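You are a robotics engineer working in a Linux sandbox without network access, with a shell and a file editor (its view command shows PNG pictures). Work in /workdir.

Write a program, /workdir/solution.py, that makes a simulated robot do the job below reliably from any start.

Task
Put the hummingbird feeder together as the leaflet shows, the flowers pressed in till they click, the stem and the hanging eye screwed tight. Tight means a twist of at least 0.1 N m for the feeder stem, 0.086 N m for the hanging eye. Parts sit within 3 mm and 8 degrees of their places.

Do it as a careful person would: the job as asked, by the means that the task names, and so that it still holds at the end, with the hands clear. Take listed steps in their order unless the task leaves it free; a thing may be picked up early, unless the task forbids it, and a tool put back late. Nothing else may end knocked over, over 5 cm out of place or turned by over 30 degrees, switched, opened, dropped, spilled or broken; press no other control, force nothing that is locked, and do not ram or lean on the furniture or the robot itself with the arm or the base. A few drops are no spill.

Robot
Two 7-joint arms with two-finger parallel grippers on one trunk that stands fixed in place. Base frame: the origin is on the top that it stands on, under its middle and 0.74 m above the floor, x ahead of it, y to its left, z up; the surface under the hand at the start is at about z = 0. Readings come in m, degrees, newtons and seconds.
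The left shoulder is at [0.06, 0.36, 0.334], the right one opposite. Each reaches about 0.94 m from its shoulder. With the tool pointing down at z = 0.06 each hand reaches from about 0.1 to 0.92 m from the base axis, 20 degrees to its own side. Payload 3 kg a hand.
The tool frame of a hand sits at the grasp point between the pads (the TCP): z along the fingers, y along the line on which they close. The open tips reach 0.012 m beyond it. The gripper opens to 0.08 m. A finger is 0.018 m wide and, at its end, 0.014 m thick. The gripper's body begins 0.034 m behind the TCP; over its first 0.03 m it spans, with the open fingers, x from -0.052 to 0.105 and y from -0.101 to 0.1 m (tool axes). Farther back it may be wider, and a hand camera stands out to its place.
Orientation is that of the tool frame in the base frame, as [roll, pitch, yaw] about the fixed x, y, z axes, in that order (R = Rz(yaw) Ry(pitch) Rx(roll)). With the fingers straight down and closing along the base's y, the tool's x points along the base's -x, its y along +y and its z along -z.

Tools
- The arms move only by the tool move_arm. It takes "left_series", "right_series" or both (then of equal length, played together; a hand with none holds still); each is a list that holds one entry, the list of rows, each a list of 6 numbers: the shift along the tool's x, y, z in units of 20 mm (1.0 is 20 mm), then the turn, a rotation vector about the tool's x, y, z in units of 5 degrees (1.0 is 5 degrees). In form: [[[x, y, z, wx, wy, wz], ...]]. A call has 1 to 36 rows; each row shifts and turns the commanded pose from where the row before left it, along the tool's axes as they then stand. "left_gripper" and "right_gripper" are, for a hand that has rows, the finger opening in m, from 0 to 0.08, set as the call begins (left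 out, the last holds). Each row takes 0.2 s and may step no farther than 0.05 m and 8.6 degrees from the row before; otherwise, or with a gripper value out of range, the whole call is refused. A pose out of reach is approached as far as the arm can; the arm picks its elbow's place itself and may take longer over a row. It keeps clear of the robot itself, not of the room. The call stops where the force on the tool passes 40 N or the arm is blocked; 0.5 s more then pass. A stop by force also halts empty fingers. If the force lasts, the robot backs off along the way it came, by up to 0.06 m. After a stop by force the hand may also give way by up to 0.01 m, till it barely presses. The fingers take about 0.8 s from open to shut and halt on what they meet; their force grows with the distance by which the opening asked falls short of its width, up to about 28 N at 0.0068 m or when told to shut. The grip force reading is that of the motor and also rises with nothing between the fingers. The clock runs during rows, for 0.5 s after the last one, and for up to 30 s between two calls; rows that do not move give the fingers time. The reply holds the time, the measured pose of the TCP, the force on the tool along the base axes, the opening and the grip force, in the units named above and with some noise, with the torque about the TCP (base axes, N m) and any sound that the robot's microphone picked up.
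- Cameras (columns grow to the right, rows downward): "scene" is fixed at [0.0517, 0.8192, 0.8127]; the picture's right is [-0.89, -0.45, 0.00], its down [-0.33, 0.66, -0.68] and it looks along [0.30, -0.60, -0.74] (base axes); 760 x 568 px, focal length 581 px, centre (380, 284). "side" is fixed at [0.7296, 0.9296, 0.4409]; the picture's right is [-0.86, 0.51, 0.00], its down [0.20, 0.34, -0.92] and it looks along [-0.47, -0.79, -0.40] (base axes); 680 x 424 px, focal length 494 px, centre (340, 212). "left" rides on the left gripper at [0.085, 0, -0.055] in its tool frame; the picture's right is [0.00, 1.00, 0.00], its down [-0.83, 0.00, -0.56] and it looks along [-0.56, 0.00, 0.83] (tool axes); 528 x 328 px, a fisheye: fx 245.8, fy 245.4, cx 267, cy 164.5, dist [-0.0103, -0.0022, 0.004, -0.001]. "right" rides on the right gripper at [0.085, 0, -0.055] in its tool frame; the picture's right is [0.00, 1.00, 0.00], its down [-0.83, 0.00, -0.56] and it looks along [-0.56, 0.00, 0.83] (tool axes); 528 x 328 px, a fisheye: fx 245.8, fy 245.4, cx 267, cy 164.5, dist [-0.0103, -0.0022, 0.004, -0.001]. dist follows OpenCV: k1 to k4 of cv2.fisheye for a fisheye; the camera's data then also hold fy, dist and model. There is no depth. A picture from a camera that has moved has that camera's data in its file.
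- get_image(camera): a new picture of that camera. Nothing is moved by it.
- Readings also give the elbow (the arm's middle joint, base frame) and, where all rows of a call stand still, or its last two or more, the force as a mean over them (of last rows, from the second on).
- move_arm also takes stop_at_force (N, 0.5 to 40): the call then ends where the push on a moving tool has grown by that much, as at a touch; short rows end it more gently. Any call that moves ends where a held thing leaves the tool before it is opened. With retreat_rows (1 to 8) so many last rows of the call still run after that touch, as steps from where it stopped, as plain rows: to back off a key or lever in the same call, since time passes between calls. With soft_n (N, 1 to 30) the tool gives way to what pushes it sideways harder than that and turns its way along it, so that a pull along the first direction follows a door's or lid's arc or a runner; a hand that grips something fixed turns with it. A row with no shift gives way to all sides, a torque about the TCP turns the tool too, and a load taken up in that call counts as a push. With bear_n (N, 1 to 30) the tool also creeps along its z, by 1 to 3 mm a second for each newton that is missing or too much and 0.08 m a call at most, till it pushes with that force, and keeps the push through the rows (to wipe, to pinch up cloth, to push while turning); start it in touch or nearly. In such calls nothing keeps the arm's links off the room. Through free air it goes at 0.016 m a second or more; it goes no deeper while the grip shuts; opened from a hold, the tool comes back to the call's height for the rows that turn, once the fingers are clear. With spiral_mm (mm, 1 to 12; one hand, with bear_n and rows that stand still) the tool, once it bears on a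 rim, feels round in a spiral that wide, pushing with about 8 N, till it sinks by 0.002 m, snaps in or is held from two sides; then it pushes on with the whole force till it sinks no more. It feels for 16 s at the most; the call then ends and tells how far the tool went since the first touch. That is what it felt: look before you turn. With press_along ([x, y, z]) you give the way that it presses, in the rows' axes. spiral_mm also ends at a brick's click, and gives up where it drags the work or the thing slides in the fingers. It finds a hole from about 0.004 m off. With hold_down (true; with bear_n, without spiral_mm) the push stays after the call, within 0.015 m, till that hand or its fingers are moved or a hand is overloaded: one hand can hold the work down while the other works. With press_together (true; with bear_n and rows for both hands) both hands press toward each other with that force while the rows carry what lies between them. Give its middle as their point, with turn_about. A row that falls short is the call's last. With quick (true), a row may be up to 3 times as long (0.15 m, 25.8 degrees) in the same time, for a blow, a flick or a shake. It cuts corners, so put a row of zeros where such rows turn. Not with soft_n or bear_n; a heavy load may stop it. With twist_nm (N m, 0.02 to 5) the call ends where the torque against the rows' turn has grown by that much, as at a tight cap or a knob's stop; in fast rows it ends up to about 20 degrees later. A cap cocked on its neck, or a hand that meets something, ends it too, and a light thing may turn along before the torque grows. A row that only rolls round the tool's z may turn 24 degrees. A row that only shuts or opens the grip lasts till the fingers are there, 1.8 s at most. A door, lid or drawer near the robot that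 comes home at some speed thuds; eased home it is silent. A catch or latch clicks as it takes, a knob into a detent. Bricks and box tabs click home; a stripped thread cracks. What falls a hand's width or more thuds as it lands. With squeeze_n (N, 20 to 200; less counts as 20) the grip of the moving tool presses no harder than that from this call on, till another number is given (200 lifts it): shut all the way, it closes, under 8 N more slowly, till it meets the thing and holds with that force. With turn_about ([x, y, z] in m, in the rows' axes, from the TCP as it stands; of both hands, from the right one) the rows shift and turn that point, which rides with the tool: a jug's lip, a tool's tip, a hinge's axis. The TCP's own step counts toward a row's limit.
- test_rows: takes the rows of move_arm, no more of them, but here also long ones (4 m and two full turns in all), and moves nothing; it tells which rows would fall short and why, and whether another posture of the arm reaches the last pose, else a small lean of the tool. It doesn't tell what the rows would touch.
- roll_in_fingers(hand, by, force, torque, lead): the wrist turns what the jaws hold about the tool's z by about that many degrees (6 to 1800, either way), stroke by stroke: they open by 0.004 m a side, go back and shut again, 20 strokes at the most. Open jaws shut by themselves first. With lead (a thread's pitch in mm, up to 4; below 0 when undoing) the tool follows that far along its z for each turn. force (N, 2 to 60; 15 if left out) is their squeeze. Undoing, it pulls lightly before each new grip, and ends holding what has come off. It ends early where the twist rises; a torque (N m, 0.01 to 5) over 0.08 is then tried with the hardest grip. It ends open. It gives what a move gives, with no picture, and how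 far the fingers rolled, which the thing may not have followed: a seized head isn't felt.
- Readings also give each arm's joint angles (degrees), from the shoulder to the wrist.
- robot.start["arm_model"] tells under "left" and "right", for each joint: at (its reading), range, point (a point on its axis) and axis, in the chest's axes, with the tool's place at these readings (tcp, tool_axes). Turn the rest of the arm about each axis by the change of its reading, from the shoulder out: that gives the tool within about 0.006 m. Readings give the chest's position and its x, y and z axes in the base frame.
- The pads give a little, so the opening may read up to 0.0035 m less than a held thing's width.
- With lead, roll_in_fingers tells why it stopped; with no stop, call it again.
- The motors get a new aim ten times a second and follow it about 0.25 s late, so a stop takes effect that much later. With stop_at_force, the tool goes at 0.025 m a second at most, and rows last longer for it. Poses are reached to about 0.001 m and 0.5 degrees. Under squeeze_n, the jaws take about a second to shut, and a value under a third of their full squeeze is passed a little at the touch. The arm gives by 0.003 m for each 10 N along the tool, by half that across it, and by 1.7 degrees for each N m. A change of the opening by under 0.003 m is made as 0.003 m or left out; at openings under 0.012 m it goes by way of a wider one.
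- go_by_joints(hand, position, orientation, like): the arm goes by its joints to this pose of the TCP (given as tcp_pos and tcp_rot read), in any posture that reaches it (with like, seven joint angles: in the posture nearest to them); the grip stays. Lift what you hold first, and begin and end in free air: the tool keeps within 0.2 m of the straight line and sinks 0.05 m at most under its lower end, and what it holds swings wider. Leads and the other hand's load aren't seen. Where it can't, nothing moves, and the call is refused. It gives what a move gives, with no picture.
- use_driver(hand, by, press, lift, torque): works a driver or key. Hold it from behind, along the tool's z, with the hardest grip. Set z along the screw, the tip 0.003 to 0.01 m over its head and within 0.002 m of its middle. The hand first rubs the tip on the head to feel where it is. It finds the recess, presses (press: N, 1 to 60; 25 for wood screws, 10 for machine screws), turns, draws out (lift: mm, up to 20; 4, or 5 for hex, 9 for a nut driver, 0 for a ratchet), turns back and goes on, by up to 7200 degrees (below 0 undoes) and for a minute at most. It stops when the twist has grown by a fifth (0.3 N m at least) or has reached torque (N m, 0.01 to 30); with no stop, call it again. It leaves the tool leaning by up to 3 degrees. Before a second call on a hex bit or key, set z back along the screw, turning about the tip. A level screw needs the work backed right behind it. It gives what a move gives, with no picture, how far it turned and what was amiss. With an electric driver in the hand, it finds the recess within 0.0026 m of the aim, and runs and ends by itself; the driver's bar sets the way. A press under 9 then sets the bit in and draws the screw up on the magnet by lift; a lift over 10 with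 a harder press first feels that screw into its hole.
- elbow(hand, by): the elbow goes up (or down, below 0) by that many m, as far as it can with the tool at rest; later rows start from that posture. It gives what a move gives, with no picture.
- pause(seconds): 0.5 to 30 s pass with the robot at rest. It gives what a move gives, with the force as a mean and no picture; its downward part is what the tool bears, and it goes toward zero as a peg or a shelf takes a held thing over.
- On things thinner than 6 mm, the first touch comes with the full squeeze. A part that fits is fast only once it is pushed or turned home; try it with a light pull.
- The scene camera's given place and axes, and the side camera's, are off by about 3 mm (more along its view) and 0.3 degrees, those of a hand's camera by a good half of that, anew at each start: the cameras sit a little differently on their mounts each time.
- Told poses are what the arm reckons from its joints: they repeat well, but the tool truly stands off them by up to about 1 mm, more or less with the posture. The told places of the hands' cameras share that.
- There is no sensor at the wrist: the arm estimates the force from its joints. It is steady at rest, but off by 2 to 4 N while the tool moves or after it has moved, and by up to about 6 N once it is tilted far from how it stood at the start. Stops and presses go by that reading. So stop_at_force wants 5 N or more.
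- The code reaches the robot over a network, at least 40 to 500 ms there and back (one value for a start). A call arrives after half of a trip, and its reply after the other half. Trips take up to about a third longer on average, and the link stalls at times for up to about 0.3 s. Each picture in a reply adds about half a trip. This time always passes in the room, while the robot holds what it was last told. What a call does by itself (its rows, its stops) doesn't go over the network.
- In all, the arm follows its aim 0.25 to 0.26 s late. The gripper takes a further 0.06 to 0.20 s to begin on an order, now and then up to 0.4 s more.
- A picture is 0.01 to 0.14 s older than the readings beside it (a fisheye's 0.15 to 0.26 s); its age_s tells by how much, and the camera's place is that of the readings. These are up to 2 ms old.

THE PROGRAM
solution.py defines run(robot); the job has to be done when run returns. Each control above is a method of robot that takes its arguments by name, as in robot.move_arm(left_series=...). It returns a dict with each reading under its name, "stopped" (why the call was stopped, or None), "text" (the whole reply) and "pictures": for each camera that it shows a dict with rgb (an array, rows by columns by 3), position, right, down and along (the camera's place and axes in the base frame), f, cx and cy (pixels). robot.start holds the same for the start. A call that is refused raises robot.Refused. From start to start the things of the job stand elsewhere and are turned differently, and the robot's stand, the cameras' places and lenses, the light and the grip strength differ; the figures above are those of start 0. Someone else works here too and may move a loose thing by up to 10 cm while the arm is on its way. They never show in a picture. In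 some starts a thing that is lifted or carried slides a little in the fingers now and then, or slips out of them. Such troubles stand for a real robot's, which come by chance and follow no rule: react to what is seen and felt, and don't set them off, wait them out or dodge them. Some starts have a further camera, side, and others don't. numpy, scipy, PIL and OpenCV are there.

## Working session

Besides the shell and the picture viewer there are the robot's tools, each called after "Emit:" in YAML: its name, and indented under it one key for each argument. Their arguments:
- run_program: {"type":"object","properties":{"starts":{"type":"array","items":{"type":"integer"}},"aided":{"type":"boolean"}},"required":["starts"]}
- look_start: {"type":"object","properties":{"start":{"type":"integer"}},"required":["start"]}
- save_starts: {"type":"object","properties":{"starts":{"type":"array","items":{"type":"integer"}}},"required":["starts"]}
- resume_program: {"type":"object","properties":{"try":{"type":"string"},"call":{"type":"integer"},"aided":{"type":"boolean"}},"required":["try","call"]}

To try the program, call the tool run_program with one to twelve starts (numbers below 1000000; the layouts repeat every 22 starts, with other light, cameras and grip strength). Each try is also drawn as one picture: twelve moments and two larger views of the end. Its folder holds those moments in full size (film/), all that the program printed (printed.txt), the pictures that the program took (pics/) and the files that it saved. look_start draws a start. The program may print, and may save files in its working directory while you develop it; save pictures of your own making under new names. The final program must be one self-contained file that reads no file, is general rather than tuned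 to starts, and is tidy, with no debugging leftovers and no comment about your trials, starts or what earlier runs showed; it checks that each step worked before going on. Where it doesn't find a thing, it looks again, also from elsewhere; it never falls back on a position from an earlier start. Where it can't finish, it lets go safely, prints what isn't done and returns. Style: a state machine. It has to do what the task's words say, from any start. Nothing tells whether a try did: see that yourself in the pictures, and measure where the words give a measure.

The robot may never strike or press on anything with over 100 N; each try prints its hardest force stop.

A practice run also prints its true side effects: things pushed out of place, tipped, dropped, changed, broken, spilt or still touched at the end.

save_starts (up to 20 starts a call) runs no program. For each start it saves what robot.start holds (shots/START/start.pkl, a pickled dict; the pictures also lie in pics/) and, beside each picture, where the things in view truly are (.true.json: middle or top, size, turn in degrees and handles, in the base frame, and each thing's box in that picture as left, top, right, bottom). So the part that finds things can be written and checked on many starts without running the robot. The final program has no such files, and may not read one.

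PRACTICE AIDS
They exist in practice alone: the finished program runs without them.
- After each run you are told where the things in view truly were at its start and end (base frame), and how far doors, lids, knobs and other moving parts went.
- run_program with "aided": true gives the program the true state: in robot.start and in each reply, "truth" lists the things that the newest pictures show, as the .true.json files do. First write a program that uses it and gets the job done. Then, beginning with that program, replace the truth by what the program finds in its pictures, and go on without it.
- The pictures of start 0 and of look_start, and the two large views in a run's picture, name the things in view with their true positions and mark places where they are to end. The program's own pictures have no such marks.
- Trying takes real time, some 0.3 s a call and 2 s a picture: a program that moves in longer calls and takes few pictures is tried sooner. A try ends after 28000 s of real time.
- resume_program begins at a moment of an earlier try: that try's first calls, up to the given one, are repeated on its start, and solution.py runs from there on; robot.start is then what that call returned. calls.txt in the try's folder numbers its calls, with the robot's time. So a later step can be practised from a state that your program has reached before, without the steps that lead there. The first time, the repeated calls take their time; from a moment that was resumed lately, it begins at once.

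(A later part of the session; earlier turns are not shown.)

```bash
cd /workdir; cat src/n_choose.py; cat src/k_arms.py
```

```text
# --------------------------------------------------------------------------------------------
# Choosing grips, seats and meeting places
# --------------------------------------------------------------------------------------------

STANDOFF = 0.07
HOVER = 0.04
WITHDRAW = 0.045
PINCH_LEANS = [(0, 0), (-22, 0), (22, 0), (-40, 0), (40, 0), (-55, 0),
               *product((0, -25, -48), (-14, 14))]
MEETING_POINTS = [(0.44, 0.0, 0.33), (0.5, 0.0, 0.39)]


class Plan:
    """A hand, the posture in which it starts, its opening, and what else a move needs."""

    def __init__(self, hand, reach, cost, opening, **more):
        self.hand, self.reach, self.cost, self.opening = hand, reach, cost, opening
        self.__dict__.update(more)


def shoulder(hand):
    return sided(hand, pose(SHOULDER))[:2, 3]


def openings(width):
    """The openings with which to come at something this wide, and their costs."""
    return [(round(min(width + 2 * slack * MM, WIDE_OPEN), 4), cost)
            for slack, cost in ((8, 0.0), (4.5, 0.15), (2.5, 0.45))]


def way_in(T):
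    return np.array([T @ shift(z=-back) for back in (0, 0.012, 0.03)])


def own_gap(part, poses, opening):
    return shape_gap(carried(poses, hand_skin(round(opening, 4))), [(part.shape, np.eye(4))]).min()


@lru_cache(maxsize=None)
def is_sound(part, grip):
    """Whether the fingers get to this grip and shut without meeting the part elsewhere."""
    return (own_gap(part, way_in(grip.T), openings(grip.width)[-1][0]) > 0
            and own_gap(part, grip.T, grip.width + 1.2 * MM) > 0)


def pinches(thing):
    """Grips from all sides above that catch whatever of the part comes between the pads."""
    shape, found = thing.part.shape, []
    cloud = apply(thing.T, shape.cloud)
    cores = thinned(np.array([shape.middle] + [solid.middle for solid in shape.solids]), 0.012)
    for core, yaw, (pitch, roll) in product(cores, range(0, 360, 15), PINCH_LEANS):
        T = pose(apply(thing.T, core)) @ turn(2, yaw) @ turn(1, pitch) @ turn(0, roll) @ DOWN
        tips = apply(T, [(x, y, 0.012) for x in (-0.009, 0.009) for y in (-0.032, 0.032)])
        T = T @ shift(z=min(0, (tips[:, 2].min() - cloud[:, 2].min() - 2 * MM) / -T[2, 2]))
        local = apply(inv(T), cloud)
        local = local[(np.abs(local[:, 0]) < 9.5 * MM) & (local[:, 2] < 12 * MM)]
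        if len(local) < 30:
            continue
        low, high = local[:, 1].min(), local[:, 1].max()
        a, b = (local[np.abs(local[:, 1] - y) < 0.5 * MM].mean(axis=0) for y in (low, high))
        skew, spare = angle(b - a, (0, 1, 0)), min(10 * MM - max(a[2], b[2]), 3 * MM)
        if skew < 35 and spare > 0 and high - low < 0.06:
            found.append(Grip(inv(thing.T) @ T @ shift(y=(low + high) / 2), round(high - low, 3),
                              0.02 * skew + 30 * max(abs(a[0]), abs(b[0])), False, spare))
    return found


def as_takeable(space, thing, grip):
    """The grip as it can be taken where the thing lies, as (added cost, grip, opening), or None."""
    last, narrowest = grip.backed(grip.spare), openings(grip.width)[-1][0]
    if space.hand_gap([thing.T @ last.T], narrowest)[0] < 0 or not is_sound(thing.part, grip):
        return None
    variants = [(grip.backed(by), opening, cost) for opening, cost in openings(grip.width)
                for by in np.linspace(0, grip.spare, 4)]
    for variant, opening, cost in sorted(variants, key=lambda v: v[0].cost + v[2]):
        gap = space.hand_gap(way_in(thing.T @ variant.T), opening).min()
        if gap > 1.0 * MM:
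            return variant.cost - grip.cost + cost + 80 * max(0.004 - gap, 0), variant, opening
    return None


def ranked_grips(rig, thing, candidates):
    """The grips from above as (cost, cost of the best posture, hand, grip), the handiest first.
    Those like one that has failed come last."""
    found = []
    for grip in candidates:
        T = thing.T @ grip.T
        if T[2, 2] > -0.3 or apply(T, PALM.corners)[:, 2].min() < 0 or shoulder_gap(T) < 0:
            continue
        for hand in HANDS:
            cost = grip.cost + 0.3 * (angle(T[:3, 2], -UP) / 45) ** 2 + 2 * rig.failures(hand, T)
            found.append((cost, posture_cost(postures(hand, T, step=10)).min(initial=np.inf), hand,
                          grip))
    return sorted((option for option in found if option[1] < np.inf),
                  key=lambda option: option[0] + 2 * option[1])


def lifted(T, rise=0.07):
    return moved(T, UP * rise)


def way_up(thing, T, rise):
    """The tool poses that lift the thing: first just off the table, and aslant if it lies so close
    to a shoulder that it would catch on the arm."""
    outward = min((thing.centre[:2] - shoulder(hand) for hand in HANDS), key=np.linalg.norm)
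    lack = max(4 * MM - sleeve_gap(apply(thing.T, thing.part.shape.cloud)), 0)
    clear = moved(T, np.append(lack * unit(outward), 0))
    return [lifted(clear, 8 * MM + lack), lifted(clear, rise)]


def ways_onward(rig, step, thing):
    """What can be done with the thing once it is taken, the best first: (the planner for that,
    a function that gives the grips, how many grips are enough to compare)."""
    every = thing.part.grips
    fitting = [grip for grip in every if grip.fitting]
    laying = [(plan_laying, lambda: every + pinches(thing) if thing.small else every, 4)]
    if thing.part is not (STEMS if rig.world.stuck else step.part):
        return laying
    ways = [(plan_sweep, lambda: fitting[::4], 1) if rig.world.stuck
            else (plan_seat, lambda: fitting, 6)]
    if thing.T[2, 2] < 0.5 or not thing.small or rig.layings:
        ways.append((plan_meeting, lambda: every, 2))
    return ways + laying


def plan_fetch(rig, step, thing):
    """The best way to take the thing: to seat it at once, or else to hand it over, or else to
    lay it down in the open; the stem may serve as a rake. The plan's onward tells which."""
    spaces = {hand: rig.own_space(hand, [thing]) for hand in HANDS}
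    on_feeder = np.linalg.norm((thing.centre - rig.world.basin[:3, 3])[:2]) < 0.02
    best, rise = None, max(0.07, on_feeder * (step.depth + 0.02))
    for number, (onward, candidates, enough) in enumerate(ways_onward(rig, step, thing)):
        tried = []
        for cost, posture, hand, grip in ranked_grips(rig, thing, candidates()):
            cost += 3 * number + 2 * len(rig.layings) * (onward is plan_laying)
            if len(tried) > (enough if best and best.cost < 6 + 3 * number else 30) or (
                    best and cost + 2 * posture + 0.8 > best.cost):
                break
            room = as_takeable(spaces[hand], thing, grip)
            if room is None or (onward is plan_sweep and best and hand in tried):
                continue
            cost, grip, opening = cost + room[0], *room[1:]
            T = thing.T @ grip.T
            reach = rig.reach(spaces[hand], T @ shift(z=-STANDOFF), [T, *way_up(thing, T, rise)])
            if reach is None or (best and cost + reach.cost + 0.5 > best.cost):
                continue
            tried.append(hand)
            then = onward(rig, step, hand, Load(thing, inv(grip.T), grip.width))
            if then and (best is None or cost + reach.cost + then.cost < best.cost):
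                best = Plan(hand, reach, cost + reach.cost + then.cost, opening, grip=grip,
                            onward=onward, rise=rise)
        if best and best.cost < 6 + 3 * number:
            break
    return best


def release_pose(step, seat, load, space):
    """How far above its seat the part has to be let go, and with which opening; None if the
    hand finds no room there."""
    for slide in np.arange(0, step.part.slide + MM, 3 * MM):
        T = moved(seat @ inv(load.T), UP * slide)
        for opening, cost in openings(load.width)[1:]:
            gap = space.hand_gap(way_in(T), opening).min()
            if gap > 0.3 * MM and space.hand_gap([T], round(load.width, 4))[0] > 0.3 * MM:
                return slide, opening, cost + 25 * slide + 40 * max(0.004 - gap, 0)
    return None


def plan_seat(rig, step, hand, load):
    """The best free place and spin at which this hand can seat its load."""
    world, space = rig.world, rig.own_space(hand, [load.thing])
    base = world.base(step)
    places = [place @ spin for place in world.free_places(step) for spin in step.spins]
    natural = turn(2, heading(base[:2, 3] - shoulder(hand))) @ DOWN
    from_watcher = unit(base[:2, 3] - shoulder(OTHER[hand]))
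    places.sort(key=lambda place: gap_between(base @ place @ inv(load.T), natural)[1])
    best, tried = None, 0
    for place in places[::max(1, len(places) // 24)]:
        release = release_pose(step, base @ place, load, space)
        if release is None:
            continue
        slide, opening, cost = release
        T = base @ place @ inv(load.T)
        end, failures = moved(T, UP * slide), rig.failures(hand, T)
        cost += 1.5 * max(T[:2, 2] @ from_watcher - 0.2, 0) + failures
        reach = rig.reach(space, moved(T, UP * (step.depth + HOVER)),
                          [end, end @ shift(z=-WITHDRAW)], load.width, load.body())
        if reach:
            tried += not failures
            if best is None or cost + reach.cost < best.cost:
                best = Plan(hand, reach, cost + reach.cost, opening, place=place, slide=slide)
            if tried > 3:
                break
    return best


def second_grips(load):
    """The fitting grips that another hand can take on a held part, as (cost, grip, opening)."""
    part, found = load.thing.part, []
    first = inv(load.T)
    loose = round(load.width + 9 * MM, 4)
    holder = hand_shapes(first, load.width) + [
        body for T in way_in(first) for body in hand_shapes(T, loose)]
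    for grip in sorted(part.grips, key=lambda grip: grip.cost):
        if grip.fitting and angle(grip.T[:3, 2], first[:3, 2]) > 60 and grip.cost < 0.2:
            grip, opening = grip.backed(1 * MM), openings(grip.width)[1][0]
            gap = shape_gap(carried(way_in(grip.T), hand_skin(opening)), holder).min()
            if gap > 1.0 * MM and shape_gap(carried(grip.T, PALM_BALLS), holder) > -0.01:
                found.append((grip.cost + 100 * max(0.004 - gap, 0), grip, opening))
    return sorted(found, key=lambda option: option[0])


def plan_meeting(rig, step, giver, load):
    """Where both hands meet, and how the other one takes the part so that it can seat it."""
    taker, best, tried = OTHER[giver], None, 0
    spaces = {hand: rig.own_space(hand, [load.thing]) for hand in HANDS}
    onward = plan_laying if rig.world.stuck else plan_seat
    across = np.array([0.0, 1.0 if giver == "right" else -1.0, 0.0])
    for cost, grip, opening in second_grips(load)[:12]:
        seat = onward(rig, step, taker, Load(load.thing, inv(grip.T), grip.width))
        if seat is None:
            continue
        first, second = inv(load.T)[:3, 2], grip.T[:3, 2]
        pair = frame(grip.T[:3, 3], first - second, first + second + 1e-3 * grip.T[:3, 0])
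        for point, swing in product(MEETING_POINTS, range(0, 360, 45)):
            if abs(wrap(swing - 45)) > 45 and angle(first, second) < 140:
                continue
            part_pose = frame(point, across, turn(1, -swing)[:3, :3] @ -UP) @ inv(pair)
            give, take = part_pose @ inv(load.T), part_pose @ grip.T
            giving = rig.reach(spaces[giver], give, [give @ shift(z=-STANDOFF)], load.width,
                               load.body(), least=0.015)
            if giving is None or (best and cost + seat.cost + giving.cost > best.cost):
                continue
            space = rig.space(taker, [load.thing], giving.joints, load.width)
            taking = rig.reach(space, take @ shift(z=-STANDOFF), [take], opening)
            total = taking and cost + seat.cost + giving.cost + taking.cost
            if taking and (best is None or total < best.cost):
                best = Plan(taker, taking, total, opening, grip=grip, giving=giving)
        tried += 1
        if best and tried > 1:
            break
    return best


def elbow_room(space, xy, radius):
    """How much room is left at these places round a thing of that radius, and a hand above it."""
    rooms = [shape_gap(np.column_stack([xy, np.tile((z, needed), (len(xy), 1))])[:, None],
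                       FIXTURES + space.obstacles) for z, needed in ((0.01, radius), (0.12, 0.06))]
    return np.minimum(*rooms)


def plan_laying(rig, step, hand, load):
    """A new place in the open where this hand can lay its load down, and where the other hand
    gets to it too. A large part is laid as it lay before, if that can be done."""
    world, space, shape = rig.world, rig.own_space(hand, [load.thing]), load.thing.part.shape
    xy = np.mgrid[0.2:0.56:0.03, world.ends[0] + 0.12:world.ends[1] - 0.12:0.03].reshape(2, -1).T
    room = elbow_room(space, xy, shape.radius)
    own, other = (np.linalg.norm(xy - shoulder(h), axis=1) for h in (hand, OTHER[hand]))
    shared = not world.stuck or (load.thing.part is STEMS and len(rig.layings) > 0)
    costs = (-30 * room + 4 * np.abs(own - 0.45) + np.linalg.norm(xy - load.thing.centre[:2], axis=1)
             + 8 * np.maximum(other - 0.66, 0) * shared
             + sum(np.linalg.norm(xy - place, axis=1) < 0.05 for place in rig.layings))
    as_taken, opening = load.thing.T @ inv(load.T), openings(load.width)[1][0]
    places = [*np.argsort(costs + 20 * (room < 5 * MM))[:12], *np.argsort(costs)[:60]]
    options = product(places, [T for T in (as_taken, DOWN) if T[2, 2] < -0.3], (0, 90, -90, 180))
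    if not load.thing.small:
        options = sorted(options, key=lambda option: option[1] is DOWN)
    for index, attitude, spin in options:
        T = turn(2, heading(xy[index] - shoulder(hand)) + spin - heading(-attitude[:, 0])) @ attitude
        T = moved(T, np.append(xy[index] - apply(T @ load.T, shape.middle)[:2], 0))
        lowest = min(apply(T @ load.T, shape.corners)[:, 2].min(),
                     apply(T, hand_skin(opening)[:, :3])[:, 2].min() - 2 * MM)
        T = moved(T, UP * (1.5 * MM - lowest))
        part = as_balls(apply(T @ load.T, shape.cloud), 4 * MM)
        if min(shape_gap(part, FIXTURES + space.obstacles),
               space.hand_gap(way_in(T), opening).min()) > 0:
            reach = rig.reach(space, lifted(T), [T, T @ shift(z=-WITHDRAW)], load.width, load.body())
            if reach and reach.cost < 3:
                return Plan(hand, reach, reach.cost, opening, T=T)
    return None


def pushes(space, thing):
    """The straight pushes that take the thing to where there is more room for a hand, and leave
    room behind it, the best first, as (the room gained, the direction, the length)."""
    lengths, radius = np.arange(0, 0.131, 0.01), 0.8 * thing.part.shape.radius
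    found = []
    for direction in range(0, 360, 15):
        way = turn(2, direction)[:2, 0]
        if sleeve_gap(thing.centre[:2] - np.outer(lengths[:5], way)) < 5 * MM:
            continue
        xy = thing.centre[:2] + np.outer(lengths, way)
        room = elbow_room(space, xy, radius)
        free = np.logical_and.accumulate(room > min(room[0], 0) - 2 * MM)
        ease = np.minimum.reduce([room + 0.025, xy[:, 0] - 0.06, *(
            np.linalg.norm(xy - shoulder(hand), axis=1) - 0.14 for hand in HANDS)])
        gains = (ease - ease[0] - 0.05 * lengths) * free
        found.append((gains.max(), direction, lengths[np.argmax(gains)]))
    return sorted((push for push in found if push[0] > 0.01), reverse=True)


def helpers(rig, thing):
    """What can be taken hold of to make room for a stuck thing, the likeliest to help first: the
    feeder beside it, its close neighbours, the stem as a rake, and what is farther off."""
    world = rig.world
    gaps = {other: other.distance(thing.centre) for other in world.loose if other is not thing}
    for other in gaps:
        if other.part is STEMS and pushes(rig.own_space("left", [thing, other]), thing):
            gaps[other] = min(gaps[other], 0.03)
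    near = sorted((other for other in gaps if gaps[other] <= (0.1 if other.small else 0.03)),
                  key=gaps.get)
    apart = np.linalg.norm((thing.centre - world.basin[:3, 3])[:2])
    feeder = [world.handle()] if 0.07 < apart < 0.23 else []
    return feeder + near if apart < 0.16 else near + feeder


def plan_sweep(rig, step, hand, load):
    """How the hand can push the stuck thing into the open with the nut of the stem that it holds.
    The nut's low edge aims a little inside of the thing's middle, so that the thing slides off
    outward if at all. A small thing that lies close behind it is pushed too."""
    thing, best = rig.world.stuck, None
    heap = [other for other in rig.world.loose
            if other.small and np.linalg.norm(other.centre - thing.centre) < 0.05] or [thing]
    space, bodies = rig.own_space(hand, [load.thing, *heap]), [other.body() for other in heap]
    cloud = np.concatenate([apply(T, shape.cloud) for shape, T in bodies]) - thing.centre
    rake = as_balls(thinned(STEM.cloud, 4 * MM), 0)
    outward = turn(2, heading(thing.centre[:2] - shoulder(hand)))
    for gain, direction, length in pushes(rig.own_space(hand, [load.thing, thing]), thing)[:8]:
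        way, across = turn(2, direction)[:3, :2].T
        behind = -(cloud[np.abs(cloud @ across) < 0.022] @ way).min()
        nut = (thing.centre - way * (behind + 0.02)) * (1, 1, 0)
        run_up = max(behind - 0.8 * thing.part.shape.radius, 0) + 0.008
        gain -= 0.015 * rig.failures(hand, pose(nut))
        for share, lean, side, spin in product((1, 0.5, 0), (25, 42), (0, -35, 35, -70, 70), SIDES):
            leaning, sag = outward @ turn(2, side), 13 * MM * np.sin(np.radians(lean))
            cost = 40 * (0.07 - gain) + lean / 45 * (1 + max(leaning[:3, 0] @ way, 0)) + 1 - share
            if best and cost + 0.5 > best.cost:
                continue
            aside = -share * (sag * leaning[:3, 0] + 3 * MM * outward[:3, 0]) @ across
            start = (pose(nut + aside * across + UP * (4 * MM + sag))
                     @ leaning @ turn(1, lean) @ turn(2, spin))
            end = moved(start, way * (run_up + length))
            first, last = start @ inv(load.T), end @ inv(load.T)
            swept = carried(np.array([start, *between(start, end, 0.01)]), rake)
            if (min(space.room_gap(swept).min(), space.room_gap(swept[0], bodies)) < 3 * MM
                    or sleeve_gap(swept).min() < 0
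                    or space.hand_gap(between(first, last), round(load.width, 4)).min() < 5 * MM):
                continue
            poses = [lifted(first), first, last]
            reach = rig.reach(space, moved(poses[0], 0.04 * outward[:3, 0]), poses + [lifted(last)],
                              load.width, load.body())
            if reach and (best is None or cost + reach.cost < best.cost):
                best = Plan(hand, reach, cost + reach.cost, None, poses=poses, nut=pose(nut), way=way,
                            length=length)
    return best


def cramping(xy):
    """By how much these places are too close to the robot for working all round the feeder."""
    lacks = [0.3 - np.linalg.norm(xy - shoulder(hand), axis=-1) for hand in HANDS]
    return np.maximum(np.max([*lacks, 0.22 - np.linalg.norm(xy, axis=-1)], axis=0), 0)


def plan_slide(rig, handle):
    """How a hand can move the feeder by this part, straight to a less cramped place and away from
    the stuck thing. Held high up, it tips least if the fingers close along the way."""
    world = rig.world
    feeder = [BASIN, *world.seated]
    outline = apply(world.basin, thinned(np.concatenate(
        [BASIN.cloud, *(apply(place, PERCH.cloud) for place in STEPS[0].places)]), 0.01))
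    lengths = np.arange(0, 0.121, 0.01)
    ways = turn(2, np.arange(0, 360, 10))[:, None, :3, 0] * lengths[:, None]
    room = shape_gap(as_balls(outline, 0) + np.insert(ways, 3, 0, axis=-1)[:, :, None],
                     FIXTURES + world.obstacles(feeder))
    free = np.logical_and.accumulate(room > min(room[0, 0], 0.02) - 2 * MM, axis=1)
    xy = world.basin[:2, 3] + ways[..., :2]
    lacks = cramping(xy) + 2 * np.maximum(xy[..., 0] - max(xy[0, 0, 0], 0.45), 0)
    if world.stuck:
        apart = np.linalg.norm(xy - world.stuck.centre[:2], axis=-1)
        lacks += np.maximum(max(0.18, apart[0, 0] + 0.04) - apart, 0)
    gains = (lacks[0, 0] - lacks - 0.4 * lengths) * free
    if gains.max() < 0.01:
        return None
    way, plans = ways.reshape(-1, 3)[np.argmax(gains)], []
    spaces = {hand: rig.own_space(hand, feeder) for hand in HANDS}
    steady = [grip for grip in handle.part.grips if grip.fitting and (
        handle.T[2, 3] < 0.05 or abs((handle.T @ grip.T)[:3, 1] @ unit(way)) > 0.9)]
    for cost, _, hand, grip in ranked_grips(rig, handle, steady)[:16]:
        T, opening = handle.T @ grip.T, openings(grip.width)[0][0]
        ends = [T, moved(T, way), moved(T, way) @ shift(z=-WITHDRAW)]
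        reach = spaces[hand].hand_gap(between(*ends[:2]), opening).min() > 3 * MM and rig.reach(
            spaces[hand], T @ shift(z=-STANDOFF), ends)
        if reach:
            plans.append(Plan(hand, reach, cost + reach.cost, opening, grip=grip, way=way))
    return min(plans, key=lambda plan: plan.cost, default=None)


def plan_turning(rig, thing, candidates):
    """The best way to get hold of a part on its thread, with room to turn it some way."""
    spaces = {hand: rig.own_space(hand, [thing]) for hand in HANDS}
    best, tried = None, 0
    for cost, _, hand, grip in ranked_grips(rig, thing, candidates):
        room = as_takeable(spaces[hand], thing, grip)
        T = thing.T @ grip.T
        way = [T, wound(T, thing.T[:3, 3], 70)]
        reach = room and spaces[hand].hand_gap(between(*way), room[2]).min() > 0 and rig.reach(
            spaces[hand], T @ shift(z=-STANDOFF), way)
        if reach:
            tried += 1
            cost += room[0] + reach.cost + 0.5 * rig.is_parked(hand)
            if best is None or cost < best.cost:
                best = Plan(hand, reach, cost, room[2], grip=grip)
            if tried > 7:
                break
    return best


# --------------------------------------------------------------------------------------------
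# The robot's controls, in poses
# --------------------------------------------------------------------------------------------

class Arms:
    """Sends moves and keeps the newest readings."""

    def __init__(self, robot):
        self.robot, self.reply = robot, robot.start
        self.readings = dict(robot.start)
        self.aim = {hand: self.tool(hand) for hand in HANDS}
        self.resting, self.clicks = True, 0
        self.mount = {hand: calibrate_camera(robot.start["pictures"][hand], self.opening(hand))
                      for hand in HANDS}

    def call(self, control, **arguments):
        try:
            self.reply = getattr(self.robot, control)(**arguments)
        except self.robot.Refused as refusal:
            raise Setback(f"{control} was refused: {refusal}") from None
        self.readings.update(self.reply)
        self.resting = control in ("pause", "get_image")
        self.clicks += any(sound in self.reply.get("heard", "") for sound in ("snap", "click"))
        return self.reply

    def tool(self, hand):
        R = Rotation.from_euler("xyz", self.readings[hand + "_tcp_rot"], degrees=True).as_matrix()
        return pose(self.readings[hand + "_tcp_pos"], R)

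    def joints(self, hand):
        return np.array(self.readings[hand + "_joint angles"], float)

    def opening(self, hand):
        return float(np.clip(self.readings[hand + "_finger_gap"], 0, WIDE_OPEN))

    def series(self, hand, poses):
        rows = []
        for A, B in zip([self.aim[hand]] + poses, poses):
            D = inv(A) @ B
            rows.append([*(D[:3, 3] / 0.02), *(np.degrees(rotvec(D[:3, :3])) / 5)])
        return {hand + "_series": [np.round(rows, 5).tolist()]}

    def play(self, hand, poses, opening=None, **options):
        """Takes the tool through these poses; tells whether the move ran to its end."""
        if opening is not None:
            options[hand + "_gripper"] = float(np.clip(opening, 0, WIDE_OPEN))
        reply = self.call("move_arm", **self.series(hand, poses), **options)
        short = reply["stopped"] or "out of reach" in reply["text"]
        self.aim[hand] = self.tool(hand) if short else poses[-1]
        return not short

    def line(self, hand, T, step=0.03, **options):
        distance = gap_between(self.aim[hand], T)[0]
        return self.play(hand, between(self.aim[hand], T, max(step, distance / 30)), **options)

    def grip(self, hand, opening):
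        self.play(hand, [self.aim[hand]], opening)

    def shut(self, hand, squeeze=FULL_SQUEEZE):
        self.play(hand, [self.aim[hand]], 0.0, squeeze_n=squeeze)

    def relax(self, hand):
        """Takes back whatever the tool presses with."""
        self.line(hand, self.tool(hand))

    def press(self, hand, depth):
        """Aims straight down, that far below where the tool stands."""
        aim = self.aim[hand]
        self.line(hand, moved(aim, UP * (self.tool(hand)[2, 3] - depth - aim[2, 3])), step=1.5 * MM)

    def wrist_room(self, hand, way):
        """By how many degrees the tool can still roll about its z, forward (1) or back (-1)."""
        low, high = JOINT_RANGE[6] + (14, -14)
        now = self.joints(hand)[6]
        return max(high - now if (way > 0) == (hand == "right") else now - low, 1.0)

    def wind(self, hand, axis, degrees, pitch=0.0, step=15):
        """Turns the tool clockwise about the vertical through this point, sinking with the pitch,
        and keeps off where the arm would fall short; tells by how many degrees it got."""
        start = self.aim[hand]
        angles = np.linspace(0, degrees, int(abs(degrees) / step) + 2)[1:]
        poses = [moved(wound(start, axis, a), -UP * pitch * a / 360) for a in angles]
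        verdict = self.call("test_rows", **self.series(hand, poses))["text"]
        short = re.search(r"fall short: row (\d+)", verdict)
        self.play(hand, poses[:max(int(short[1]) - 2, 0)] or [start] if short else poses)
        got = heading(start[:, 1]) - heading(self.aim[hand][:, 1])
        return degrees / 2 + wrap(got - degrees / 2)

    def swing(self, hand, joints):
        """Goes to this posture by the joints; tells whether the robot agreed to."""
        T = tool_pose(hand, joints)
        try:
            reply = self.call("go_by_joints", hand=hand, position=T[:3, 3].tolist(),
                              orientation=np.array(roll_pitch_yaw(T)).tolist(),
                              like=np.asarray(joints).tolist())
        except Setback:
            return False
        self.aim[hand] = self.tool(hand) if reply["stopped"] else T
        return True

    def pause(self, seconds=0.5):
        self.call("pause", seconds=seconds)

    def picture(self, hand):
        if not self.resting:
            self.pause()
        return self.call("get_image", camera=hand)["pictures"][hand]
```

```bash
cd /workdir; sed -n 315,415p src/p_job.py; ls runs | tail -5; ls runs/052_start460; grep -v "  fit" runs/052_start460/log.txt | tail -60
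```

```text
            T = shift(x * MM, 0, z * MM) @ turn(1, degrees) @ load.T
            return refine([load.expect(tool, T, SLID)], views, blockers, slack=1.5)

        fit, other = refine([load.fit(tool)], views, blockers, slack=1.5), slid()
        if max(fit.supports.min(), other.supports.min()) < 0.6:
            other = max([other] + [slid(*guess) for guess in SLIDES], key=Fit.merit)
        if other.merit() > 1.3 * fit.merit() and other.supports.max() > 0.4:
            fit, load.taken = other, inv(tool) @ other.T
        if fit.supports.max() > 0.4:
            load.T = inv(tool) @ fit.T
        return fit

    def put_down(self):
        """Lays the part down in the open, from where it can be taken in a better way."""
        rig, arms, hand, load = self.rig, self.arms, self.hand, self.load
        plan = plan_laying(rig, self.step, hand, load)
        if plan is None:
            raise Setback(f"there is no room to lay the {load.thing.part.name} down")
        rig.park(OTHER[hand])
        rig.travel(hand, plan.reach)
        arms.line(hand, moved(plan.T, UP * 0.015))
        arms.line(hand, plan.T, stop_at_force=8)
        arms.grip(hand, plan.opening)
        rig.load[hand] = self.world.stuck = None
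        thing = self.thing = load.thing
        thing.T = arms.tool(hand) @ load.T
        if thing.small:
            thing.T, thing.posed = pose(thing.centre), False
        self.world.loose.append(thing)
        rig.layings.append(thing.centre[:2])
        arms.line(hand, arms.aim[hand] @ shift(z=-WITHDRAW))
        arms.line(hand, moved(arms.aim[hand], UP * 0.03), opening=WIDE_OPEN)
        return State.INSPECT

    def hand_over(self):
        """Passes the part to the other hand, which takes it by its upper end."""
        rig, arms, giver, load = self.rig, self.arms, self.hand, self.load
        plan = plan_meeting(rig, self.step, giver, load)
        if plan is None:
            return State.PUT_DOWN
        taker = plan.hand
        rig.park(taker)
        rig.travel(giver, plan.giving)
        rig.travel(taker, plan.reach)
        for back in (0.03, 0.0):
            fit = self.find_load([rig.look(taker), rig.look(giver)])
            if fit.supports.max() < 0.4:
                raise Setback(f"the {load.thing.part.name} cannot be made out in the hand")
            T = fit.T @ plan.grip.T
            if not arms.line(taker, T @ shift(z=-back), opening=plan.opening, stop_at_force=8):
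                raise Setback(f"the fingers met something at the {load.thing.part.name}")
        arms.shut(taker)
        if not -4 * MM < arms.opening(taker) - plan.grip.width < 3 * MM:
            raise Setback(f"the fingers missed the {load.thing.part.name}")
        arms.grip(giver, load.width + 9 * MM)
        rig.load[giver] = None
        rig.load[taker] = Load(load.thing, inv(arms.tool(taker)) @ fit.T, arms.opening(taker))
        self.hand = taker
        arms.line(giver, arms.aim[giver] @ shift(z=-STANDOFF))
        arms.grip(giver, WIDE_OPEN)
        rig.check_hold(taker)
        self.find_load([rig.look(taker), rig.look(giver)])
        return State.RAKE if self.world.stuck else State.ALIGN

    def seat_pose(self, height):
        """The tool pose that holds the part so far above its seat."""
        seat = self.world.base(self.step) @ self.seating.place
        if self.step.spins is ANY_SPIN:
            held = self.arms.tool(self.hand) @ self.load.T
            seat = seat @ turn(2, heading((inv(seat) @ held)[:, 0]))
        return moved(seat @ inv(self.load.T), UP * height)

    def align(self):
        """Brings the part over its place; both cameras tell how it stands to that place."""
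        rig, arms, world, step, hand = self.rig, self.arms, self.world, self.step, self.hand
        self.seating = plan_seat(rig, step, hand, self.load)
        if self.seating is None:
            return State.HAND_OVER
        rig.park(OTHER[hand])
        rig.travel(hand, self.seating.reach)
        entry = moved(world.base(step) @ self.seating.place, UP * (step.depth + 3 * MM))[:3, 3]
        if step.thread:
            arms.wind(hand, entry, min(20 - arms.wrist_room(hand, -1), -1))
        self.watch(entry)
        for height in (HOVER, 0.008):
            arms.line(hand, self.seat_pose(step.depth + height))
            rig.check_hold(hand)
            self.measure()
        arms.line(hand, self.seat_pose(step.depth + 3 * MM))
        return State.INSERT

    def watch(self, entry):
        """Puts the other hand's camera where it sees the point from the side."""
        rig, hand = self.rig, self.hand
        space = rig.space(OTHER[hand])
        way = [self.seat_pose(z) for z in np.linspace(self.seating.slide, self.step.depth + HOVER, 4)]
        holder = [body for T in way for body in hand_shapes(T, self.seating.opening)]
        space.other_hand += holder + [(PALM, way[0] @ shift(z=-WITHDRAW))]
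        if self.step.thread:
            space.other_hand += [(PALM, wound(way[0], entry, a)) for a in range(30, 360, 30)]
        low = self.seat_pose(self.step.depth)
052_start467
052_start468
052_start472
052_start474
052_start476
calls.txt
events.pkl
film
film.png
log.txt
moves.txt
pics
printed.txt
solution.py
texts.txt
[1638 2649s]   survey []
[1638 2649s] SURVEY -> CHOOSE  cpu 10
[1638 2649s] CHOOSE SETBACK no hanging eye is to be seen 
[1642 2660s] RECOVER -> SURVEY  cpu 0
[1665 2691s]   survey []
[1687 2731s]   survey []
[1687 2731s] SURVEY -> CHOOSE  cpu 10
[1687 2731s] CHOOSE SETBACK no hanging eye is to be seen 
[1691 2743s] RECOVER -> SURVEY  cpu 0
[1714 2777s]   survey []
[1736 2817s]   survey []
[1736 2817s] SURVEY -> CHOOSE  cpu 10
[1736 2817s] CHOOSE SETBACK no hanging eye is to be seen 
[1740 2829s] RECOVER -> SURVEY  cpu 0
[1763 2860s]   survey []
[1785 2902s]   survey []
[1785 2902s] SURVEY -> CHOOSE  cpu 10
[1785 2902s] CHOOSE SETBACK no hanging eye is to be seen 
[1789 2914s] RECOVER -> SURVEY  cpu 0
[1813 2949s]   survey []
[1835 2989s]   survey []
[1835 2989s] SURVEY -> CHOOSE  cpu 10
[1835 2989s] CHOOSE SETBACK no hanging eye is to be seen 
[1839 3001s] RECOVER -> SURVEY  cpu 0
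[1862 3032s]   survey []
[1884 3072s]   survey []
[1884 3072s] SURVEY -> CHOOSE  cpu 10
[1884 3072s] CHOOSE SETBACK no hanging eye is to be seen 
[1888 3084s] RECOVER -> SURVEY  cpu 0
[1911 3118s]   survey []
[1933 3155s]   survey []
[1933 3155s] SURVEY -> CHOOSE  cpu 11
[1933 3155s] CHOOSE SETBACK no hanging eye is to be seen 
[1937 3168s] RECOVER -> SURVEY  cpu 0
[1960 3196s]   survey []
[1982 3236s]   survey []
[1982 3236s] SURVEY -> CHOOSE  cpu 10
[1982 3236s] CHOOSE SETBACK no hanging eye is to be seen 
[1986 3248s] RECOVER -> SURVEY  cpu 0
[2010 3284s]   survey []
[2032 3326s]   survey []
[2032 3326s] SURVEY -> CHOOSE  cpu 10
[2032 3326s] CHOOSE SETBACK no hanging eye is to be seen 
[2036 3337s] RECOVER -> SURVEY  cpu 0
[2059 3368s]   survey []
[2081 3407s]   survey []
[2081 3407s] SURVEY -> CHOOSE  cpu 10
[2081 3407s] CHOOSE SETBACK no hanging eye is to be seen 
[2085 3418s] RECOVER -> SURVEY  cpu 0
[2108 3451s]   survey []
[2130 3491s]   survey []
[2130 3491s] SURVEY -> CHOOSE  cpu 10
[2130 3491s] CHOOSE SETBACK no hanging eye is to be seen 
[2134 3503s] RECOVER -> SURVEY  cpu 0
[2157 3534s]   survey []
[2179 3573s]   survey []
[2179 3573s] SURVEY -> CHOOSE  cpu 10
[2179 3573s] CHOOSE SETBACK no hanging eye is to be seen 
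[2183 3584s] RECOVER -> SURVEY  cpu 0
[2184 3588s] FINISH -> DONE  cpu 0
```

```bash
cd /workdir; grep -v "  fit" runs/052_start460/log.txt | awk -F'[][ ]' '$2>=985 && $2<=1030' | head -40; grep -n "" runs/052_start460/moves.txt | sed -n 1,3p; awk '$1>=990 && $1<=1004' runs/052_start460/moves.txt | cut -c1-330; cat tmp/lib.py | head -60
```

```text
[987 1542s] INSPECT -> FETCH ('hanging eye', array([0.47, 0.72, 0.01]), 'tilt 90') cpu 3
[998 1562s] FETCH -> HAND_OVER left cpu 1
[999 1565s] HAND_OVER SETBACK the hanging eye has left the fingers 
[1003 1571s] RECOVER -> SURVEY  cpu 0
[1026 1605s]   survey []
1:1 move_arm left {} [503.3 231.5 400.1] F [-1.5  1.2  1. ] M [-0.15 -0.22 -0.14] gap 80.2 0.1  
2:      off aim [-0.2  0.3  0.1] [0. 0. 0.]
3:2 move_arm right {} [ 639.6 -257.4  400.4] F [-0.1  1.5 -0.9] M [-0.25  0.02 -0.01] gap 80.2 0.0  
991 move_arm left {'left_gripper': 0.04} [476.8 734.   45.2] F [-1.1  1.6  0.3] M [-0.23 -0.12 -0.07] gap 39.5 0.1  {'stops so far': '1, the hardest at 41 N'}
992 move_arm left {'stop_at_force': 10} [476.9 734.1  15.1] F [-1.7  2.2  1.2] M [-0.18 -0.24 -0.09] gap 39.5 0.0  {'stops so far': '1, the hardest at 41 N'}
993 move_arm left {'squeeze_n': 20, 'left_gripper': 0.0} [477.  734.   15.1] F [-1.6  2.1  1.3] M [-0.18 -0.25 -0.08] gap 23.2 18.5  {'stops so far': '1, the hardest at 41 N'}
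994 move_arm left {} [477.2 734.2  22.4] F [-0.2  0.3 -0.7] M [-0.05  0.01  0.01] gap 23.2 18.3  {'stops so far': '1, the hardest at 41 N'}
995 move_arm left {'squeeze_n': 200, 'left_gripper': 0.0} [477.2 734.2  22.2] F [-0.2  0.3 -0.6] M [-0.04  0.02  0.02] gap 23.2 24.7  {'stops so far': '1, the hardest at 41 N'}
996 move_arm left {} [476.4 734.4  85.2] F [ 0.1  1.5 -0.6] M [-0.2  -0.01  0.01] gap 23.2 25.0  {'stops so far': '1, the hardest at 41 N'}
997 pause  {'seconds': 0.5}  {'stops so far': '1, the hardest at 41 N'}
999 go_by_joints left {} [626.  391.7 223.3] F [ 0.1  0.5 -2.2] M [-0.03  0.22 -0.1 ] gap 0.0 19.7 stopped (left hand): the held thing left the tool; the commanded pose  {'heard': 'thud', 'stops so far': '1, the hardest at 41 N', 'stopped (left hand)': 'the held thing left the tool; the commanded pose is now the measured one'}
1000 move_arm left {} [625.7 392.3 223.6] F [ 0.1  0.4 -2. ] M [ 0.02  0.19 -0.08] gap 0.0 19.8  {'heard': 'thud', 'stops so far': '1, the hardest at 41 N'}
1001 move_arm left {'left_gripper': 0.008} [625.7 392.3 223.5] F [ 0.1  0.3 -2. ] M [ 0.03  0.19 -0.08] gap 8.0 0.1  {'stops so far': '1, the hardest at 41 N'}
1002 move_arm left {'stop_at_force': 15} [617.3 404.1 266.1] F [ 0.2  0.  -1. ] M [ 0.07  0.17 -0.17] gap 8.0 0.0  {'stops so far': '1, the hardest at 41 N'}
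1003 move_arm left {'left_gripper': 0.08} [617.3 404.1 266.1] F [ 0.2  0.1 -1. ] M [ 0.06  0.15 -0.16] gap 80.2 0.0  {'stops so far': '1, the hardest at 41 N'}
1004 go_by_joints left {} [467.5 550.5 370.2] F [-0.2 -1.   0.7] M [-0.08 -0.1   0.02] gap 80.2 0.0  {'stops so far': '1, the hardest at 41 N'}
import glob,pickle,time,sys,json
for _f in sorted(glob.glob('/workdir/src/[a-y]_*.py')): exec(compile(open(_f).read(),_f,'exec'))
from PIL import Image
np.set_printoptions(precision=3,suppress=True,linewidth=200)
def save(rows,name='/workdir/tmp/v.png'):
    R=[]
    for r in rows:
        h=max(i.shape[0] for i in r); R.append(np.hstack([np.pad(i,((0,h-i.shape[0]),(0,2),(0,0))) for i in r]))
    w=max(r.shape[1] for r in R)
    Image.fromarray(np.vstack([np.pad(r,((0,2),(0,w-r.shape[1]),(0,0))) for r in R])).save(name)
def grid(ims,cols,name='/workdir/tmp/v.png'): save([ims[i:i+cols] for i in range(0,len(ims),cols)],name)
def overlay(view,shape,T,size=300,half=None,blockers=(),text='',cue=None):
    rows=contour_rows(shape,T,view,blockers,2)
    c=view.project(apply(T,shape.middle))
    uv=view.project(rows[:,:3])
    if half is None: half=max(np.abs(uv-c).max()+6,12) if len(uv) else 60
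    s=size/(2*half); M=np.array([[s,0,size/2-s*c[0]],[0,s,size/2-s*c[1]]])
    src=(255*(view.rgb/255)**0.8) if cue is None else np.dstack([view.cue(cue)*255]*3)
    im=cv2.warpAffine(src.astype(np.uint8),M,(size,size),flags=cv2.INTER_CUBIC)
    for p,r in zip(uv,rows):
        q=(M@[*p,1]*16).round().astype(int)
        cv2.circle(im,tuple(q),14,(0,255,0) if r[7]>0.3 and abs(r[6])<1 else (0,80,255),-1,cv2.LINE_AA,4)
    cv2.putText(im,text,(2,12),0,0.42,(255,255,255),1)
    return im
def start(n): return pickle.load(open(f'/workdir/shots/{n}/start.pkl','rb'))
def data(name): 
    D=pickle.load(open(f'/workdir/runs/{name}/shots.pkl','rb')); return D

def mkview(s):
    h=s['hand'];o=HANDS[h=='left'];T=s['pose'][h]
    bl=[(PALM_BODY,T)]+[(FINGER_SHADOW,T@F) for F in finger_poses(s['gap'][h])]+hand_shapes(s['pose'][o],s['gap'][o])+FIXTURES
    return View(s['pic'],T@s['mount'],bl,np.concatenate([robot_balls(k,s['q'][k],0.08)[0] for k in HANDS]))
exec(open('/workdir/tmp/z_dev.py').read())
def events(name):
    f=open(f'/workdir/runs/{name}/events.pkl','rb'); E=[]
    try:
        while True: E.append(pickle.load(f))
    except EOFError: return E
def state(name,n,tag='state'):
    return loads(next(b for k,t,b in events(name) if k==n and tag in t and t.startswith('state')))
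def showfits(name,calls,size=220,cols=6):
    ims=[]
    for k,t,b in events(name):
        if t=='fit' and k in calls:
            fits,views,bl=loads(b)
            for f in fits:
                for v in views[:2]: ims.append(overlay(v,f.shape,f.T,size,blockers=list(bl)+[(o.shape,o.T) for o in fits if o is not f],text=str(k)))
    grid(ims,cols)
exec(open('/workdir/tmp/fake.py').read())
def survey_views(name):
    """the views of the first survey, rebuilt from the saved pictures"""
    E=events(name); return loads(next(b for k,t,b in E if t=='survey'))
def pic_view(name,file,job):
    def cam(f):
        j=json.load(open(f'/workdir/runs/{name}/pics/{f}.json')); return j,pose(j['position'],np.array([j['right'],j['down'],j['along']]).T)
    h=file.split('_')[1]; first=state(name,0); j0,C0=cam('000_'+h); j,C=cam(file)
    T=C@inv(C0)@first.arms.tool(h); T=pose(T[:3,3],Rotation.from_matrix(T[:3,:3]).as_matrix())
    j['rgb']=np.array(Image.open(f'/workdir/runs/{name}/pics/{file}.png').convert('RGB'))
    return View(j,T@job.arms.mount[h],[(PALM_BODY,T),*FIXTURES,*((FINGER_SHADOW,T@F) for F in finger_poses(0.08))])
def hand_pics(name): return [f[:-4] for f in sorted(os.listdir(f'/workdir/runs/{name}/pics')) if f.endswith(('left.png','right.png')) and not f.startswith('000')]
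```

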